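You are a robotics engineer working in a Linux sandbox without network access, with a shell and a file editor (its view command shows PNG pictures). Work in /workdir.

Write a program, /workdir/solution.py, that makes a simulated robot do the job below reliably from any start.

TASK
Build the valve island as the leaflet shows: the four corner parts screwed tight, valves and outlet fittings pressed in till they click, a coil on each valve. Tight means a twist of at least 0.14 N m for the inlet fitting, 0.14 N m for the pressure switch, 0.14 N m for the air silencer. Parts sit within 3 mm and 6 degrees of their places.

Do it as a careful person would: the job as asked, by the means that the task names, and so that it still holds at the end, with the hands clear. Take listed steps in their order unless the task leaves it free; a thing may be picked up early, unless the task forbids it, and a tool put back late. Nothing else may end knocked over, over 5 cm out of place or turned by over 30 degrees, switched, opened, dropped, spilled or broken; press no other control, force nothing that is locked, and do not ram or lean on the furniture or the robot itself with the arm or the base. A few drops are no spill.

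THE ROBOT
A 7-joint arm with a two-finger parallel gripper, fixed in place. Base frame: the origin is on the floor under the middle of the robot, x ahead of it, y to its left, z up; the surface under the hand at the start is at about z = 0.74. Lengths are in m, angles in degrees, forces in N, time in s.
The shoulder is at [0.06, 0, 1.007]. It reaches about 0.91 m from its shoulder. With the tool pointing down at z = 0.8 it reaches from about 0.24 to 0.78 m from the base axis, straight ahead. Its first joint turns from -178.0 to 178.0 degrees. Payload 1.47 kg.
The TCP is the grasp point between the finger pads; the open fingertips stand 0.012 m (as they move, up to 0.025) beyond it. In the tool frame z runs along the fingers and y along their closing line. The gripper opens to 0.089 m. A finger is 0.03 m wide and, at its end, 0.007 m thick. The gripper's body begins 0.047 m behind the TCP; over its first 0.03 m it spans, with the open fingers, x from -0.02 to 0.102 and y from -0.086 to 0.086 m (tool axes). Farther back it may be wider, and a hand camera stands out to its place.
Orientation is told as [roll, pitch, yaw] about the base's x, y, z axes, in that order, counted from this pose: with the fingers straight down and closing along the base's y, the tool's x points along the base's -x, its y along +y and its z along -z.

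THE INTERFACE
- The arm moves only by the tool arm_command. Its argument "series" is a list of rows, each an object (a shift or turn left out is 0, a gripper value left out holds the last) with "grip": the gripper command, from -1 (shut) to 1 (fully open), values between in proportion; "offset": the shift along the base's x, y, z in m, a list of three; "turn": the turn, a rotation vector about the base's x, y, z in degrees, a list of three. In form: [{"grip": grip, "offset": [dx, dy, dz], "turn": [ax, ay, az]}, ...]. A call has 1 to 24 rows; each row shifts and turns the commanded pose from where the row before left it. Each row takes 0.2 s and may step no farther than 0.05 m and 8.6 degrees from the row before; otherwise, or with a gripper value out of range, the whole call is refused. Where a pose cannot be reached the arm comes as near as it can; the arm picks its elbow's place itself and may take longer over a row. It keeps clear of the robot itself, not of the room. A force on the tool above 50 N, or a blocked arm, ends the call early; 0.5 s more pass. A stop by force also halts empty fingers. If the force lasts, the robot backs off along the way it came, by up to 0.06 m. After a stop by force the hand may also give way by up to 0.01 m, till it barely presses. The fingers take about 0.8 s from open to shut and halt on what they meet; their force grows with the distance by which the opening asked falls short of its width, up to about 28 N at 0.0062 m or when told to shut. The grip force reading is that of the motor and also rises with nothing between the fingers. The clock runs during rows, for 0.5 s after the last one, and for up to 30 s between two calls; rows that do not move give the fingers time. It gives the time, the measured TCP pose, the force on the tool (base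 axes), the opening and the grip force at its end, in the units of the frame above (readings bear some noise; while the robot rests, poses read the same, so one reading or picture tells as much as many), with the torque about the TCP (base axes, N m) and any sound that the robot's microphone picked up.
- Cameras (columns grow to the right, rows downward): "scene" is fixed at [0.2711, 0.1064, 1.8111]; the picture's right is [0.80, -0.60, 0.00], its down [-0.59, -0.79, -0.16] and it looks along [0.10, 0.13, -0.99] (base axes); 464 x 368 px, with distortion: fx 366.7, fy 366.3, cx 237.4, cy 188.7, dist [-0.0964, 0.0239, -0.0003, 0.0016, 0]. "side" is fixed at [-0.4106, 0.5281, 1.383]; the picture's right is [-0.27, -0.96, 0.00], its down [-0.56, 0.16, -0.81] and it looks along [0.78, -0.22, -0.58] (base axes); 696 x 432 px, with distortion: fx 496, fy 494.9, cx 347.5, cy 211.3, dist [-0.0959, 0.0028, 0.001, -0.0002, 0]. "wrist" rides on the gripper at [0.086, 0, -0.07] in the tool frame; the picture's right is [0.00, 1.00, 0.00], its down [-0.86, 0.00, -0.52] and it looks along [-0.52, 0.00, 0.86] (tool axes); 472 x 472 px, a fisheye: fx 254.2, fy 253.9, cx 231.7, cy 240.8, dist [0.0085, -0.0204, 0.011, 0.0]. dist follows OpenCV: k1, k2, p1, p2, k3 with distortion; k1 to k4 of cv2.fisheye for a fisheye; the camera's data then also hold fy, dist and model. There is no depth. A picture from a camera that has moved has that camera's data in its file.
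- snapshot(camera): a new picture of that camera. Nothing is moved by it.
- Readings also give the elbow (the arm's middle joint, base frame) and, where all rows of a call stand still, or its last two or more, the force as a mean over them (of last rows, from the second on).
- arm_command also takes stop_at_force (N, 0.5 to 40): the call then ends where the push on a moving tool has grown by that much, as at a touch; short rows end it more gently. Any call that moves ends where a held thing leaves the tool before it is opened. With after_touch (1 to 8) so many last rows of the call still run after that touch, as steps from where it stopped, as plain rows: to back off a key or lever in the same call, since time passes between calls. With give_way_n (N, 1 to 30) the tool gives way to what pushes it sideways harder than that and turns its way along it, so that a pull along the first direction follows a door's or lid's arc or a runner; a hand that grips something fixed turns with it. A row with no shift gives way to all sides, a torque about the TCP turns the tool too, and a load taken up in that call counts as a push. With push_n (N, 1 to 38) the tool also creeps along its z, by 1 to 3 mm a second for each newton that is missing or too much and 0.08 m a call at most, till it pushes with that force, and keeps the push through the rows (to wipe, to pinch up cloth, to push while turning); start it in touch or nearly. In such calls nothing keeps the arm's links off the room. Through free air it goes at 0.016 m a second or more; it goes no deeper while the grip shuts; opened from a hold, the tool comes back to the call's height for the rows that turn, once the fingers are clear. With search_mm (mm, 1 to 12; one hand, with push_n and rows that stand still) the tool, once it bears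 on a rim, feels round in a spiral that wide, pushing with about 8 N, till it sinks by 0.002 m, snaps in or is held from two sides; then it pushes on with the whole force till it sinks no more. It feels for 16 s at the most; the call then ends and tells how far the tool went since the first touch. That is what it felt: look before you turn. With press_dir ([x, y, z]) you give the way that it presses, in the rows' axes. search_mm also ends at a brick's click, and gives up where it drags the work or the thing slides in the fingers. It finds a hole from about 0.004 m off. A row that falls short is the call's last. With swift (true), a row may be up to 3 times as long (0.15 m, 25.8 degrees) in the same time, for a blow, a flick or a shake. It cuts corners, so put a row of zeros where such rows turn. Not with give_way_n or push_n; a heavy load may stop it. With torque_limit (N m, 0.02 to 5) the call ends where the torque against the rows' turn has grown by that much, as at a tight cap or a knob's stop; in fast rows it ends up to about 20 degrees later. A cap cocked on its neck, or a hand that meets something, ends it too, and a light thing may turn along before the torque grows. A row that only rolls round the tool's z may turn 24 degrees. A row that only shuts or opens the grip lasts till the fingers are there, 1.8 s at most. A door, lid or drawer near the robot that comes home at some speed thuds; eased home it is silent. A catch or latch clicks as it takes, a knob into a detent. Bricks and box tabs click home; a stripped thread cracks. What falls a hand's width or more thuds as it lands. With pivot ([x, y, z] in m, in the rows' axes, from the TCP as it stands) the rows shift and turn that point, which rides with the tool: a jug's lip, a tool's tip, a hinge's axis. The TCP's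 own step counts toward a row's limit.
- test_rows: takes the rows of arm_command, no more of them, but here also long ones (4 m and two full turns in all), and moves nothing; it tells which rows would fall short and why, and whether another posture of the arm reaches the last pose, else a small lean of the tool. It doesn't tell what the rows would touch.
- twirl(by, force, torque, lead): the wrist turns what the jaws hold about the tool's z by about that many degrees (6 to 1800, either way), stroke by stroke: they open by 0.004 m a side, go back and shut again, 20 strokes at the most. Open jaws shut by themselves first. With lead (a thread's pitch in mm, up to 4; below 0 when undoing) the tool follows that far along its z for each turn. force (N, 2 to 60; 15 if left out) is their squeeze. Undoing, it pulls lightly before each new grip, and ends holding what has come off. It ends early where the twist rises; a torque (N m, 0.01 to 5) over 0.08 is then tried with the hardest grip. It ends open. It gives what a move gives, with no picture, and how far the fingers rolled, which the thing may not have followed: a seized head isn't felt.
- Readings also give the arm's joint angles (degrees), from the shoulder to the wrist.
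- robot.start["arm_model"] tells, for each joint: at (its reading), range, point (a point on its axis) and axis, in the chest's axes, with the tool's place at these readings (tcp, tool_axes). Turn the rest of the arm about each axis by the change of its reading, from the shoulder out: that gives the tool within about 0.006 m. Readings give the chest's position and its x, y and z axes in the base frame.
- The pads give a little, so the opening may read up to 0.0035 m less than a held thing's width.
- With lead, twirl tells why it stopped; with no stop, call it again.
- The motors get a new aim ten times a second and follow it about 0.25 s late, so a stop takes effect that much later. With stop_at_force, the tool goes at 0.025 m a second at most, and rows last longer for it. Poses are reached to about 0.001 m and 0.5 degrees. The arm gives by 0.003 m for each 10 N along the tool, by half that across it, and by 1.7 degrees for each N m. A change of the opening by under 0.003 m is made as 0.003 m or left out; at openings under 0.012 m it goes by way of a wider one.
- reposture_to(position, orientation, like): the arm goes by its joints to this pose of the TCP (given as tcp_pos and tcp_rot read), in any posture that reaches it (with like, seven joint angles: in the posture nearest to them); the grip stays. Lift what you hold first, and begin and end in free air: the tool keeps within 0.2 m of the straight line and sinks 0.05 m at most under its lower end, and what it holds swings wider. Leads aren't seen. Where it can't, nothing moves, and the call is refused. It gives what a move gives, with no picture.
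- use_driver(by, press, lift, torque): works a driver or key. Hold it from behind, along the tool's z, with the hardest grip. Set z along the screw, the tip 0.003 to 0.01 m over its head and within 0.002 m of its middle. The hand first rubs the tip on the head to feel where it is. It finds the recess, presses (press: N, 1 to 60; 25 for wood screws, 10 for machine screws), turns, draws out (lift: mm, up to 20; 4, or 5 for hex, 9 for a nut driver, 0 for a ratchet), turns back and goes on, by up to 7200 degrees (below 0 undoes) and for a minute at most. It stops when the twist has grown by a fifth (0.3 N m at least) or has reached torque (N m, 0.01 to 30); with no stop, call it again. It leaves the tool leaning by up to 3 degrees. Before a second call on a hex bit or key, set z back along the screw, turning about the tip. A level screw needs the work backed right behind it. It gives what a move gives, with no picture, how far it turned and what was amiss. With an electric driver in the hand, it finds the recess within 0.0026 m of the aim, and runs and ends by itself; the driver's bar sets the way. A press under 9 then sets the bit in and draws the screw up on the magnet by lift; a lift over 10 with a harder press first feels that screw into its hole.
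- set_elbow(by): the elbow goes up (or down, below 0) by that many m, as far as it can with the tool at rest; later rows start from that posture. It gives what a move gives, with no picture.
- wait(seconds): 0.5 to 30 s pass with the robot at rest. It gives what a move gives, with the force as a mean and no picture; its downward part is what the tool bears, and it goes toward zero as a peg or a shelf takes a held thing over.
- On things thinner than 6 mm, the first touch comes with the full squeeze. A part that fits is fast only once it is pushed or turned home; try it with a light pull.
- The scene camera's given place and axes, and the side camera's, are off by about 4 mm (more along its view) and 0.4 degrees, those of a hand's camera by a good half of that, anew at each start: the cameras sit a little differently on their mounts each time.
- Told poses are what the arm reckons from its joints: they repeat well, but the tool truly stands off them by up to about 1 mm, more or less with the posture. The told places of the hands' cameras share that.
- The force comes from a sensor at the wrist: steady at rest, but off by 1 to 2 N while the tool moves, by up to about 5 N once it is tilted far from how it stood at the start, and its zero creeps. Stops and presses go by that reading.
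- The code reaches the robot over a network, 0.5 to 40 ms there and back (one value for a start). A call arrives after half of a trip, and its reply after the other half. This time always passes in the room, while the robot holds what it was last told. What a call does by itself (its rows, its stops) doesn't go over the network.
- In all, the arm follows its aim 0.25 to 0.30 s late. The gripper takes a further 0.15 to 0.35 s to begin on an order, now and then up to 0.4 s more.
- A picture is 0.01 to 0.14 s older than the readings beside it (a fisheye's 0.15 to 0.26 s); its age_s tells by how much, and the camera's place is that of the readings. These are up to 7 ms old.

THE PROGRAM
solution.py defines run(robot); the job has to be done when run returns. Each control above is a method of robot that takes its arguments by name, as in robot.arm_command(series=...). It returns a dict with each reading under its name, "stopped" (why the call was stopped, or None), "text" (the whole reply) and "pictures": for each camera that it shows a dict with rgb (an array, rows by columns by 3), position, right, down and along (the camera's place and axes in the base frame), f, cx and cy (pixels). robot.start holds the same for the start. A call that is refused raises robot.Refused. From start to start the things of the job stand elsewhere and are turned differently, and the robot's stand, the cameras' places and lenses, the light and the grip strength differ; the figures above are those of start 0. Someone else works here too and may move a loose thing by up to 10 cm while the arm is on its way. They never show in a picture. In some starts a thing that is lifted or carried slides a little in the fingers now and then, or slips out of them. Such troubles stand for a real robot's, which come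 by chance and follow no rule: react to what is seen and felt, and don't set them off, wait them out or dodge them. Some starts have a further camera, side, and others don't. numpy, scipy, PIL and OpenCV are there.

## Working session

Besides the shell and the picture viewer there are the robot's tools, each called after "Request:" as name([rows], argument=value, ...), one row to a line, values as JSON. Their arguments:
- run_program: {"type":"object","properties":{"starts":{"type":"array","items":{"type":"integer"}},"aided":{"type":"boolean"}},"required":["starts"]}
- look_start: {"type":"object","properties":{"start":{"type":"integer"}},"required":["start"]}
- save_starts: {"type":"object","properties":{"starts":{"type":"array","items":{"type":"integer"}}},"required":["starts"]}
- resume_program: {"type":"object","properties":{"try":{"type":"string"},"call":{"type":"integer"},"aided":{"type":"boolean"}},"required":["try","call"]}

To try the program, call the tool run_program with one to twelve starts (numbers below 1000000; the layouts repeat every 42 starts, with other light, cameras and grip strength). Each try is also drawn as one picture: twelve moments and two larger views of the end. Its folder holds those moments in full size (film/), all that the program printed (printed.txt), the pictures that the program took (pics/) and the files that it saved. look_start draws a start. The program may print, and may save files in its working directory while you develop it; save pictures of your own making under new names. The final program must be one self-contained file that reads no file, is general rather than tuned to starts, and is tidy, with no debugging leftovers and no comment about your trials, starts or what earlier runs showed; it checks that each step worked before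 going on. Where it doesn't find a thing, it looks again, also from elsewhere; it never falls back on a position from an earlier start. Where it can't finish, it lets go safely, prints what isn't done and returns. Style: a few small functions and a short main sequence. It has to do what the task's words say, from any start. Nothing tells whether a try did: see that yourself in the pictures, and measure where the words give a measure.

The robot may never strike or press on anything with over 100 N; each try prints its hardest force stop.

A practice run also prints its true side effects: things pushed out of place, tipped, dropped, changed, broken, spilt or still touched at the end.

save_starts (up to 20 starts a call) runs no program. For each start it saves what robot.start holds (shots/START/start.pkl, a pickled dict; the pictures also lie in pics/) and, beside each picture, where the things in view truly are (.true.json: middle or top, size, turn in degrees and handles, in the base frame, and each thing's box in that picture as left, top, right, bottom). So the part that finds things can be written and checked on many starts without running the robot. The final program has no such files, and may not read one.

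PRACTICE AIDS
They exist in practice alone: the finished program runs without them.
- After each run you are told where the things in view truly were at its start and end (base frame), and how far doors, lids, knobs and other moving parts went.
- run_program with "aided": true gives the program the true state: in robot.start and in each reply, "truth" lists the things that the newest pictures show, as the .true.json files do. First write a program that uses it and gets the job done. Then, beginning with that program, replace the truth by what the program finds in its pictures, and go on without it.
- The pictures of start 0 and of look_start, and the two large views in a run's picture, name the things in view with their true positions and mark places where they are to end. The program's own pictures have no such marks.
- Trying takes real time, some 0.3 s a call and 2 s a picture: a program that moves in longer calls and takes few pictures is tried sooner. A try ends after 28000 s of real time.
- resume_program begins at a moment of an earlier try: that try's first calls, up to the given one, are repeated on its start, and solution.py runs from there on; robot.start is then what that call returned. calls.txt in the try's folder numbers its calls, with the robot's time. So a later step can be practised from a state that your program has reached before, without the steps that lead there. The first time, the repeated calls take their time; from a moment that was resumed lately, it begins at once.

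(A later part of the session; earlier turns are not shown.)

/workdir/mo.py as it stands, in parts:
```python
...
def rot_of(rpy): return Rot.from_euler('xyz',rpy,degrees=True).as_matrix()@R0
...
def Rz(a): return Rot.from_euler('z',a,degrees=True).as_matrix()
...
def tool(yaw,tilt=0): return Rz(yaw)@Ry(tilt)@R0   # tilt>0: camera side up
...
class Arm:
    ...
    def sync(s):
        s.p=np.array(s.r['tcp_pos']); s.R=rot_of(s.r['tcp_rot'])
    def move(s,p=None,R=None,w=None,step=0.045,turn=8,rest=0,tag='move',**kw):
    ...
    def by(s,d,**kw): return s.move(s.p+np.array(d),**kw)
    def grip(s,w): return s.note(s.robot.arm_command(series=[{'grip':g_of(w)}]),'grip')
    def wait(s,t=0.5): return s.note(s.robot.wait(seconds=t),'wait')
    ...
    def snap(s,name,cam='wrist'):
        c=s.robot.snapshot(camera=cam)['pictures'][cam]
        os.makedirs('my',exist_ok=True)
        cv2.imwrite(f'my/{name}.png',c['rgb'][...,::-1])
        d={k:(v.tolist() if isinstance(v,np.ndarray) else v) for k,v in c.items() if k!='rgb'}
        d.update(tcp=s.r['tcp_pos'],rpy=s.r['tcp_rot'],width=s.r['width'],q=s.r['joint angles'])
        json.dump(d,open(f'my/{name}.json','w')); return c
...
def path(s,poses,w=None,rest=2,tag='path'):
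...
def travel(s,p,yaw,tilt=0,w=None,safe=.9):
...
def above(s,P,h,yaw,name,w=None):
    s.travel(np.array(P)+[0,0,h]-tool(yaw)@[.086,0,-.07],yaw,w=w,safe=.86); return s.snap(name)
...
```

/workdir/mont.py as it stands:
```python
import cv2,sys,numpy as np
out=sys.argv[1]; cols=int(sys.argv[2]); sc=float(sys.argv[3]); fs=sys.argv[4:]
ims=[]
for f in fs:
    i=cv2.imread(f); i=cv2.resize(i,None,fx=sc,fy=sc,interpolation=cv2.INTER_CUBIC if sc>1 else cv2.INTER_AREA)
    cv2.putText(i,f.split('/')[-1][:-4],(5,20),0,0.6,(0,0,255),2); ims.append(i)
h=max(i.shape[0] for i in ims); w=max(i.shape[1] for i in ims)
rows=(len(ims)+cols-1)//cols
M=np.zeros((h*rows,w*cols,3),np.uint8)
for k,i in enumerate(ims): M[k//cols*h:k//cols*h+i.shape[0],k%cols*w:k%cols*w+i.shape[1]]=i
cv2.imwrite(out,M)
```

Request:
run_program(starts=[0])

```text
start 0: the program ran to its end; ended at 382 s after 206 calls; force stops 0; side effects: none; picture: runs/010_start0/film.png
truly, at the start (base frame, m): valve manifold middle [0.379, 0.348, 0.753], turned -148.0 degrees; solenoid coil middle [0.071, 0.52, 0.767], turned 82.0 degrees; solenoid coil middle [0.225, 0.526, 0.767], turned -1.0 degrees; solenoid coil middle [0.128, 0.465, 0.767], turned 120.0 degrees; solenoid coil middle [0.183, 0.433, 0.767], turned -171.0 degrees; air valve middle [0.171, 0.68, 0.781], turned -45.0 degrees; outlet fitting middle [0.493, 0.153, 0.761], turned -45.0 degrees; outlet fitting middle [0.554, 0.0, 0.747], turned 67.0 degrees; air valve middle [0.337, 0.501, 0.774], turned -34.0 degrees; outlet fitting middle [0.535, 0.111, 0.761], turned -45.0 degrees; outlet fitting middle [0.532, 0.27, 0.747], turned 45.0 degrees; air valve middle [0.214, 0.638, 0.781], turned -45.0 degrees; outlet fitting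 middle [0.578, 0.068, 0.761], turned -45.0 degrees; outlet fitting middle [0.468, 0.087, 0.747], turned 115.0 degrees; air valve middle [0.299, 0.553, 0.781], turned -45.0 degrees; outlet fitting middle [0.62, 0.026, 0.761], turned -45.0 degrees
truly, at the end (base frame, m): valve manifold middle [0.377, 0.347, 0.753], turned -148.0 degrees; solenoid coil middle [0.071, 0.52, 0.767], turned 82.0 degrees; solenoid coil middle [0.312, 0.289, 0.778], turned -57.0 degrees; solenoid coil middle [0.128, 0.465, 0.767], turned 120.0 degrees; solenoid coil middle [0.183, 0.433, 0.767], turned -171.0 degrees; air valve middle [0.171, 0.68, 0.781], turned -45.0 degrees; outlet fitting middle [0.333, 0.38, 0.774], turned -58.0 degrees; outlet fitting middle [0.554, 0.0, 0.747], turned 67.0 degrees; air valve middle [0.337, 0.501, 0.774], turned -34.0 degrees; outlet fitting middle [0.636, 0.169, 0.77], turned -45.0 degrees; outlet fitting middle [0.532, 0.27, 0.747], turned 45.0 degrees; air valve middle [0.214, 0.638, 0.781], turned -45.0 degrees; outlet fitting middle [0.578, 0.068, 0.761], turned -45.0 degrees; outlet fitting middle [0.468, 0.087, 0.747], turned 115.0 degrees; air valve middle [0.356, 0.337, 0.778], turned 17.0 degrees; outlet fitting middle [0.62, 0.026, 0.761], turned -45.0 degrees
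0.3 0.2] F [0.6, -0.1, 0.0] T 0.02 w 0.0219  []
picked t 284.7 z 0.788 [-0.3  1. ] F [-0.1, -0.3, 0.0] T 0.01 w 0.0219  []
above (0, 0) t 289.8 z 0.8619 [0.  1.2] F [-0.2, -0.3, -0.2] T 0.02 w 0.0219  []
   down t 292.3 z 0.8528 [-0.1  1. ] F [-0.1, -0.2, -0.4] T 0.02 w 0.0219  []
above (0.8, 0) t 294.2 z 0.862 [0.9 0.6] F [-0.4, -0.2, -0.5] T 0.01 w 0.0219  []
   down t 296.7 z 0.8526 [1.4 1.1] F [-0.2, -0.3, -0.1] T 0.01 w 0.0219  []
above (1.6, 0) t 298.6 z 0.8617 [1.7 0.5] F [-0.2, -0.4, -0.3] T 0.02 w 0.0219  []
   down t 301.1 z 0.8531 [1.9 1. ] F [-0.1, -0.3, -0.3] T 0.01 w 0.0219  []
above (2.4, 0) t 303.0 z 0.8621 [2.8 0.5] F [-0.2, -0.2, -0.4] T 0.03 w 0.0219  []
   down t 305.5 z 0.8527 [3.3 0.8] F [-0.3, -0.3, -0.4] T 0.03 w 0.0219  []
above (-0.8, 0) t 307.4 z 0.862 [-0.5  0.9] F [-0.3, -0.2, -0.4] T 0.02 w 0.0219  []
   down t 309.9 z 0.8526 [-0.4  1.4] F [-0.2, -0.4, -0.4] T 0.03 w 0.0219  []
above (-1.6, 0) t 311.8 z 0.862 [-1.2  1.3] F [-0.2, -0.4, -0.3] T 0.01 w 0.0219  []
   down t 314.3 z 0.8533 [-1.4  1.1] F [-0.2, -0.3, -0.3] T 0.01 w 0.0219  []
above (0, 1) t 316.2 z 0.8618 [0.2 1.9] F [0.0, -0.5, -0.1] T 0.02 w 0.0219  []
   down t 318.7 z 0.8531 [0.6 2.6] F [-0.1, -0.3, -0.1] T 0.02 w 0.0219  []
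above (0, 2) t 320.6 z 0.8619 [0.7 3.2] F [-0.1, -0.3, -0.4] T 0.02 w 0.0219  []
   down t 323.1 z 0.8528 [0.5 2.8] F [-0.1, -0.2, -0.1] T 0.02 w 0.0219  []
above (0, -1) t 325.0 z 0.8619 [ 0.5 -0.1] F [-0.1, -0.4, -0.4] T 0.01 w 0.0219  []
   down t 327.5 z 0.8528 [0.3 0. ] F [-0.2, -0.4, -0.2] T 0.01 w 0.0219  []
above (0, -2) t 329.4 z 0.8618 [-0.2 -0.9] F [-0.2, -0.3, -0.2] T 0.02 w 0.0219  []
   down t 331.9 z 0.8525 [ 0.6 -1.3] F [-0.1, -0.2, -0.1] T 0.01 w 0.0219  []
down t 336.1 z 0.8464 [0.1 0.7] F [0.0, -0.2, 0.3] T 0.02 w 0.0219 STOP []
press 5 t 337.6 z 0.8464 [0.3 0.3] F [0.0, -0.1, 0.5] T 0.02 w 0.0219 STOP []
press 5 t 339.1 z 0.8457 [0.7 0.4] F [0.0, -0.2, -0.4] T 0.02 w 0.0219 STOP []
press 5 t 342.8 z 0.832 [0.9 0.7] F [0.0, -0.3, -0.2] T 0.03 w 0.0219  []
rest t 343.9 z 0.832 [0.9 0.6] F [-0.1, -0.2, -0.2] T 0.02 w 0.0219  []
picked t 352.8 z 0.7888 [-0.7  0.6] F [0.0, -0.2, 0.4] T 0.02 w 0.014  []
blue t 358.4 z 0.7977  F [0.3, -0.5, 0.6] T 0.03 w 0.014 STOP []
blue t 364.6 z 0.8478  F [0.1, -0.1, 0.2] T 0.01 w 0.0397  []
picked t 370.1 z 0.7997 [0.8 0.3] F [0.0, -0.2, 0.2] T 0.02 w 0.0208  []
inlet t 376.5 z 0.8088  F [0.3, -0.1, 0.1] T 0.01 w 0.0208 STOP []
inlet t 382.5 z 0.8583  F [0.2, -0.4, -0.1] T 0.02 w 0.04  []
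```

```bash
cd /workdir; head -92 runs/010_start0/printed.txt | grep -v "^above" | sed -e 's/ t [0-9.]* / /; s/  */ /g; s/\[\]//' | cut -c1-420; python3 mont.py v/b.png 4 0.9 runs/010_start0/my/{blue_done,sil_in,sil_done,valve_over,valve_done,coil_done,blue_flat,inlet_flat}.png
```

```text
picked z 0.7886 [0.2 0.1] F [0.0, 0.0, 0.0] T 0.0 w 0.014 
 down z 0.8067 [-0.3 0.1] F [0.0, -0.4, 0.2] T 0.01 w 0.014 STOP 
 down z 0.8067 [ 0.5 -0.2] F [-0.4, -0.1, 0.5] T 0.01 w 0.014 STOP 
 down z 0.8074 [1.3 0.2] F [-0.5, 0.5, 0.1] T 0.0 w 0.014 STOP 
 down z 0.8085 [ 2.7 -0.6] F [-0.3, -0.4, 0.5] T 0.0 w 0.014 STOP 
 down z 0.8064 [-0.3 0.4] F [0.5, -0.3, -0.4] T 0.01 w 0.014 STOP 
 down z 0.8074 [-1.1 -0.1] F [0.0, -0.4, 0.0] T 0.0 w 0.014 STOP 
 down z 0.8066 [-0.5 0.4] F [0.2, -0.4, 0.6] T 0.0 w 0.014 STOP 
 down z 0.8081 [0.1 1.8] F [0.3, 0.2, 0.6] T 0.0 w 0.014 STOP 
 down z 0.8019 [0.1 0.6] F [0.2, -0.1, -0.1] T -0.01 w 0.014 
 down z 0.8073 [-0.3 -0.8] F [-0.4, -0.3, -0.1] T -0.01 w 0.014 STOP 
press 4 z 0.8066 [ 0.1 -0.2] F [-0.3, -0.3, 0.0] T 0.01 w 0.014 STOP 
press 5 z 0.8007 [-0.1 -0.2] F [-0.1, 0.0, 0.9] T 0.0 w 0.014 STOP 
press 5 z 0.8007 [-0.1 -0.2] F [-0.1, -0.3, 0.8] T -0.01 w 0.014 STOP 
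press 5 z 0.8007 [-0.1 -0.3] F [-0.1, -0.1, 0.8] T 0.0 w 0.014 STOP 
press 5 z 0.8007 [-0.1 -0.3] F [0.0, -0.2, 0.5] T 0.0 w 0.014 STOP 
press 5 z 0.8007 [-0.1 -0.3] F [-0.2, -0.1, 0.6] T 0.0 w 0.014 STOP 
rest z 0.8007 [-0.1 -0.3] F [-0.1, -0.2, 0.4] T 0.0 w 0.014 
picked z 0.8 [0.1 0.2] F [-0.3, 0.1, 0.1] T 0.01 w 0.0216 
 down z 0.8164 [-0.2 -0.3] F [0.5, 0.9, -2.0] T 0.01 w 0.0216 STOP 
 down z 0.8197 [1.2 0.7] F [-0.5, -0.4, 0.5] T 0.0 w 0.0216 STOP 
 down z 0.82 [ 1.1 -0.1] F [-0.4, -0.3, -0.1] T 0.01 w 0.0216 STOP 
 down z 0.8202 [2.7 0.3] F [-0.3, -0.1, 0.2] T 0.0 w 0.0216 STOP 
 down z 0.8166 [-1.6 -0.1] F [-0.2, -0.4, 0.2] T 0.01 w 0.0216 STOP 
 down z 0.8168 [-1.5 -0.3] F [-0.5, -0.8, 0.1] T 0.02 w 0.0216 STOP 
 down z 0.8197 [0.1 0.6] F [-0.6, 0.0, 0.1] T 0.0 w 0.0216 STOP 
 down z 0.8203 [-0.1 2.2] F [-0.1, 0.2, 0.0] T 0.0 w 0.0216 STOP 
 down z 0.8194 [ 0. -0.5] F [-0.7, -0.4, 0.3] T 0.01 w 0.0216 STOP 
 down z 0.8194 [ 0.1 -1.6] F [-0.4, -0.6, 0.0] T 0.0 w 0.0216 STOP 
press 4 z 0.8197 [ 0.1 -0.4] F [-0.3, -0.3, -0.1] T 0.01 w 0.0216 STOP 
twirl z 0.8179 [-1.5 -0.5] F [-0.1, -0.4, 0.0] T 0.02 w 0.0321 ['fingers rolled: 720.0', 'strokes: 6']
twirl z 0.8153 [-0.9 2.2] F [-0.4, -0.3, 0.0] T 0.01 w 0.0321 STOP ['fingers rolled: 461.0', 'strokes: 5', 'stopped: the twist at the wrist rose to the torque asked for']
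picked z 0.7997 [-0.6 0.3] F [-0.2, -0.4, 0.0] T 0.01 w 0.0219 
 down z 0.8198 [-0.3 0.4] F [-0.5, -0.4, 0.7] T 0.01 w 0.0219 STOP 
 down z 0.8199 [ 1.1 -0.1] F [-0.1, -0.3, 0.2] T 0.02 w 0.0219 STOP 
 down z 0.8198 [ 1.8 -0.5] F [-0.2, -0.2, 0.5] T 0.02 w 0.0219 STOP 
 down z 0.8196 [2.1 0.3] F [-0.3, -0.4, 0.5] T 0.0 w 0.0219 STOP 
 down z 0.8198 [-0.2 -0.1] F [0.0, 0.0, -0.9] T 0.0 w 0.0219 STOP 
 down z 0.8196 [-2.6 0.3] F [-0.1, -0.3, 0.0] T 0.01 w 0.0219 STOP 
 down z 0.8195 [0.4 0.7] F [0.1, -0.5, 0.5] T 0.02 w 0.0219 STOP 
 down z 0.8197 [0.1 1.9] F [-0.3, -0.3, 0.7] T 0.01 w 0.0219 STOP 
 down z 0.8195 [-0.1 -1.2] F [-0.9, -0.7, -0.1] T 0.01 w 0.0219 STOP 
 down z 0.8188 [-0.1 -1.3] F [-0.2, -0.6, 0.7] T 0.01 w 0.0219 STOP 
press 4 z 0.8196 [0.3 0.4] F [-0.5, -0.3, 0.4] T 0.02 w 0.0219 STOP 
press 5 z 0.8196 [0.3 0.4] F [-0.3, -0.3, 0.2] T 0.02 w 0.0219 STOP 
press 5 z 0.8196 [0.4 0.3] F [-0.3, -0.5, 0.3] T 0.02 w 0.0219 STOP 
press 5 z 0.8195 [0.5 0.4] F [-0.3, -0.1, 0.2] T 0.01 w 0.0219 STOP 
press 5 z 0.8195 [0.5 0.4] F [-0.2, -0.2, 0.5] T 0.02 w 0.0219 STOP 
press 5 z 0.8195 [0.5 0.3] F [-0.3, -0.3, 0.2] T 0.02 w 0.0219 STOP 
press 5 z 0.8195 [0.7 0.6] F [-0.2, -0.5, 0.2] T 0.01 w 0.0219 STOP 
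rest z 0.8201 [0.3 0.2] F [0.6, -0.1, 0.0] T 0.02 w 0.0219 
picked z 0.788 [-0.3 1. ] F [-0.1, -0.3, 0.0] T 0.01 w 0.0219 
 down z 0.8528 [-0.1 1. ] F [-0.1, -0.2, -0.4] T 0.02 w 0.0219 
 down z 0.8526 [1.4 1.1] F [-0.2, -0.3, -0.1] T 0.01 w 0.0219 
 down z 0.8531 [1.9 1. ] F [-0.1, -0.3, -0.3] T 0.01 w 0.0219 
 down z 0.8527 [3.3 0.8] F [-0.3, -0.3, -0.4] T 0.03 w 0.0219 
 down z 0.8526 [-0.4 1.4] F [-0.2, -0.4, -0.4] T 0.03 w 0.0219 
```

View /workdir/v/b.png

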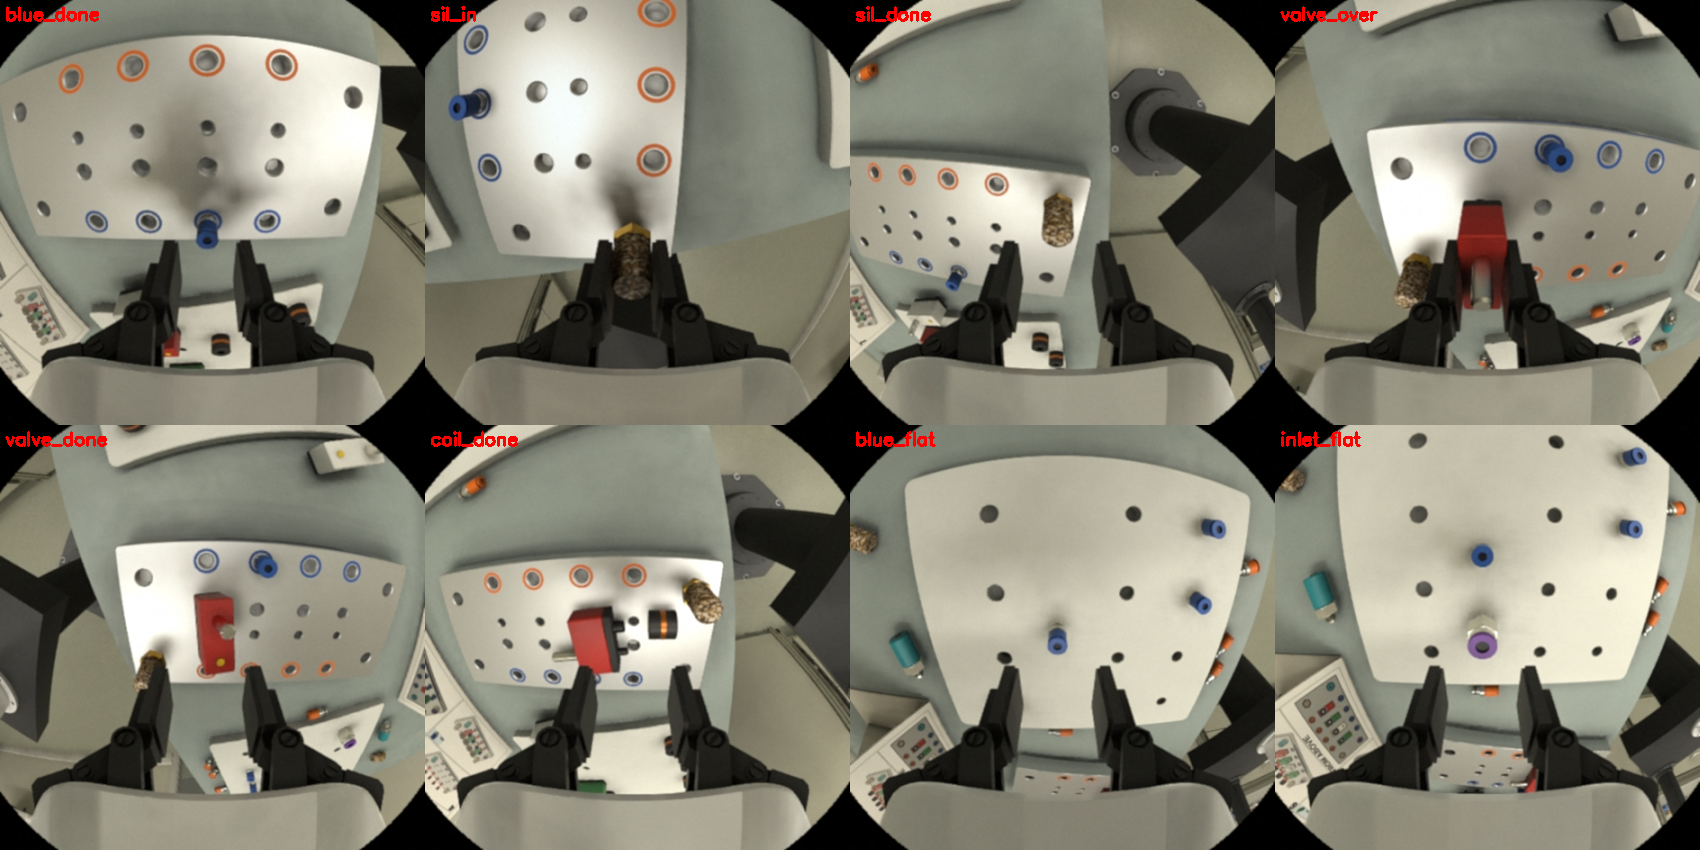

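```bash
cd /workdir; cat > solution.py <<'E'
import sys; sys.path.insert(0,'/workdir')
from mo import *
def run(robot):
    A=Arm(robot); A.verbose=False
    uv=lambda u,v,z: Rz(-45)@np.array([u,v,z])
    M=lambda x,y,z: Rz(-147.9)@np.array([x,y,z])+[.3789,.3478,0]
    def log(tag,tgt=None):
        r=A.r; extra=[l for l in r['text'].split('\n') if not l.startswith(('t:','tcp_','contact_f','ft_t','width','gripper_f','joint ang','elbow','chest','joints allow','mean force','stops so','stopped in'))]
        print(tag,'t',r['t'],'z',r['tcp_pos'][2],'' if tgt is None else np.round(rot_of(r['tcp_rot']).T@(np.array(r['tcp_pos'])-tgt)*1e3,1)[:2],'F',r['contact_force'],'w',r['width'],r['stopped'] and r['stopped'][:60] or '',extra,flush=True)
    def pick(p,yaw):
        A.travel(p+[0,0,0.02],yaw,w=.04); A.move(p,stop_at_force=5); A.grip(0); A.by([0,0,.03])
    def insert(name,p,yaw,o,F,search=4,dyaw=0):
        t=p+tool(yaw)@[o[0]*1e-3,o[1]*1e-3,0]
        A.travel(t+[0,0,.004],yaw+dyaw); A.by([0,0,-.02],stop_at_force=3,step=.002); log(f'{name} {o} touch',p)
        if search:
            A.r=robot.arm_command(series=[{}]*2,push_n=F,search_mm=search); A.sync(); log('    search',p)
        else:
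            A.by([0,0,-.02],stop_at_force=F,step=.002); log('    push',p)
    def leave(name):
        A.wait(); log('    rest'); A.grip(.035); A.by([0,0,.05],rest=2); A.snap(name)
    for k,(o,s) in enumerate((((0,0),0),((1,0),0),((0,1.5),4),((-2.5,0),4))):
        pick(uv(.24+.06*k,.457,0.790),135); insert('blue',M(-.063+.042*k,-.052,.790+.011+.009),122,o,25,s); leave(f'blue{k}')
    for k,(u,x,o,s,dy) in enumerate(((-.18,.063,(0,0),0,0),(-.30,.021,(1.5,0),4,0),(-.36,-.063,(0,1.5),4,2))):
        pick(uv(u,.602,0.800),225); insert('valve',M(x,0,.8+.011+.009),122,o,30,s,dy); leave(f'valve{k}')
    for k,(c,x,o,s) in enumerate((([.225,.526],.063,(0,0),0),([.183,.433],.021,(1.5,0),0),([.128,.465],-.063,(0,2.5),4))):
        pick(np.array([*c,.788]),135); insert('coil',M(x,.012,.788+.011+.06),212,o,10,s); leave(f'coil{k}')
    for name,s,d,o in (('sil',uv(.42,.617,0.81),M(.113,.04,.81+.02),(1.5,0)),('inlet',uv(.24,.617,0.80),M(-.113,-.04,.80+.02),(0,-1.5))):
        pick(s,135); insert(name,d,212,o,10); A.snap(name+'_in')
        for k in range(3):
            A.r=robot.twirl(by=1800,force=20,torque=0.2,lead=1.0); A.sync(); log('twirl',d)
            if A.r['stopped']: break
        A.r=robot.twirl(by=90,force=30,torque=0.25,lead=1.0); A.sync(); log('twirl again',d)
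        leave(name)
    A.above(M(0,0,.767)+tool(122)@[.07,0,0],.22,122,'end')
E
```

```text
(no output)
```

Request:
run_program(starts=[0])

```text
start 0: the program ran to its end; ended at 500 s after 142 calls; force stops 0; side effects: none; picture: runs/011_start0/film.png
truly, at the start (base frame, m): valve manifold middle [0.379, 0.348, 0.753], turned -148.0 degrees; solenoid coil middle [0.071, 0.52, 0.767], turned 82.0 degrees; solenoid coil middle [0.225, 0.526, 0.767], turned -1.0 degrees; solenoid coil middle [0.128, 0.465, 0.767], turned 120.0 degrees; solenoid coil middle [0.183, 0.433, 0.767], turned -171.0 degrees; air valve middle [0.171, 0.68, 0.781], turned -45.0 degrees; outlet fitting middle [0.493, 0.153, 0.761], turned -45.0 degrees; outlet fitting middle [0.554, 0.0, 0.747], turned 67.0 degrees; air valve middle [0.337, 0.501, 0.774], turned -34.0 degrees; outlet fitting middle [0.535, 0.111, 0.761], turned -45.0 degrees; outlet fitting middle [0.532, 0.27, 0.747], turned 45.0 degrees; air valve middle [0.214, 0.638, 0.781], turned -45.0 degrees; outlet fitting middle [0.578, 0.068, 0.761], turned -45.0 degrees; outlet fitting middle [0.468, 0.087, 0.747], turned 115.0 degrees; air valve middle [0.299, 0.553, 0.781], turned -45.0 degrees; outlet fitting middle [0.62, 0.026, 0.761], turned -45.0 degrees
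truly, at the end (base frame, m): 
] F [-0.2, -0.2, -0.4] w 0.0224  []
    push t 212.3 z 0.8203 [ 0.3 -1.8] F [-0.3, -0.2, -0.3] w 0.0224  []
    rest t 213.4 z 0.8206  F [-0.2, -0.2, -0.3] w 0.0224  []
coil (1.5, 0) touch t 229.5 z 0.8411 [ 1.7 -1.9] F [-0.2, -0.5, -0.5] w 0.0232  []
    push t 232.2 z 0.8216 [ 1.6 -1.9] F [0.0, -0.4, -0.5] w 0.0232  []
    rest t 233.2 z 0.8214  F [0.1, -0.4, -0.4] w 0.0232  []
coil (0, 2.5) touch t 248.2 z 0.8644 [0.9 1.5] F [0.0, -0.9, 0.9] w 0.0235 stopped in row 3: the force on the tool changed by as much a []
    search t 265.3 z 0.8639 [-1.5 -0.2] F [-0.6, -0.4, 8.2] w 0.0235  ['the tool went since the first touch: [-0.0029, -0.0008, -0.0005]']
    rest t 266.3 z 0.8639  F [-0.5, -0.4, 8.2] w 0.0235  []
sil (1.5, 0) touch t 283.7 z 0.8209 [0.2 0.5] F [0.1, -0.1, -0.1] w 0.0213 stopped in row 6: the force on the tool changed by as much a []
    search t 290.8 z 0.8207 [-0.2  0.2] F [0.2, -0.3, 0.2] w 0.0213 stopped in row 2: it sank and bears again, or is held from t ['the tool went since the first touch: [-0.0005, 0.0001, -0.0001]']
twirl t 361.4 z 0.8152 [0.3 0.2] F [0.0, -0.2, 0.0] w 0.0321 the twist at the wrist rose to the torque asked for ['fingers rolled: 1031.0', 'strokes: 8', 'stopped: the twist at the wrist rose to the torque asked for']
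twirl again t 373.6 z 0.8152 [0.1 0.1] F [0.0, -0.4, 0.0] w 0.0321 the twist at the wrist rose to the torque asked for ['fingers rolled: 1.0', 'strokes: 2', 'stopped: the twist at the wrist rose to the torque asked for']
    rest t 374.6 z 0.8153  F [-0.1, -0.3, 0.1] w 0.0321  []
inlet (0, -1.5) touch t 390.2 z 0.8165 [-0.3 -0.4] F [0.2, -1.0, 0.3] w 0.0208 stopped in row 6: the force on the tool changed by as much a []
    search t 396.4 z 0.8163 [-0.8 -0.3] F [0.4, -0.9, 0.3] w 0.0208 stopped in row 2: it sank and bears again, or is held from t ['the tool went since the first touch: [-0.0003, -0.0004, -0.0002]']
twirl t 468.7 z 0.8146 [0.7 1. ] F [0.0, -0.4, 0.1] w 0.0321  ['fingers rolled: 1024.0', 'strokes: 8']
twirl t 481.4 z 0.8145 [1.  0.8] F [0.1, -0.5, 0.1] w 0.0321 the twist at the wrist rose to the torque asked for ['fingers rolled: 34.0', 'strokes: 2', 'stopped: the twist at the wrist rose to the torque asked for']
twirl again t 494.1 z 0.8144 [1.5 0.7] F [-0.1, -0.4, -0.1] w 0.0321 the twist at the wrist rose to the torque asked for ['fingers rolled: 11.0', 'strokes: 2', 'stopped: the twist at the wrist rose to the torque asked for']
    rest t 495.1 z 0.8143  F [-0.1, -0.3, 0.0] w 0.0321  []
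```

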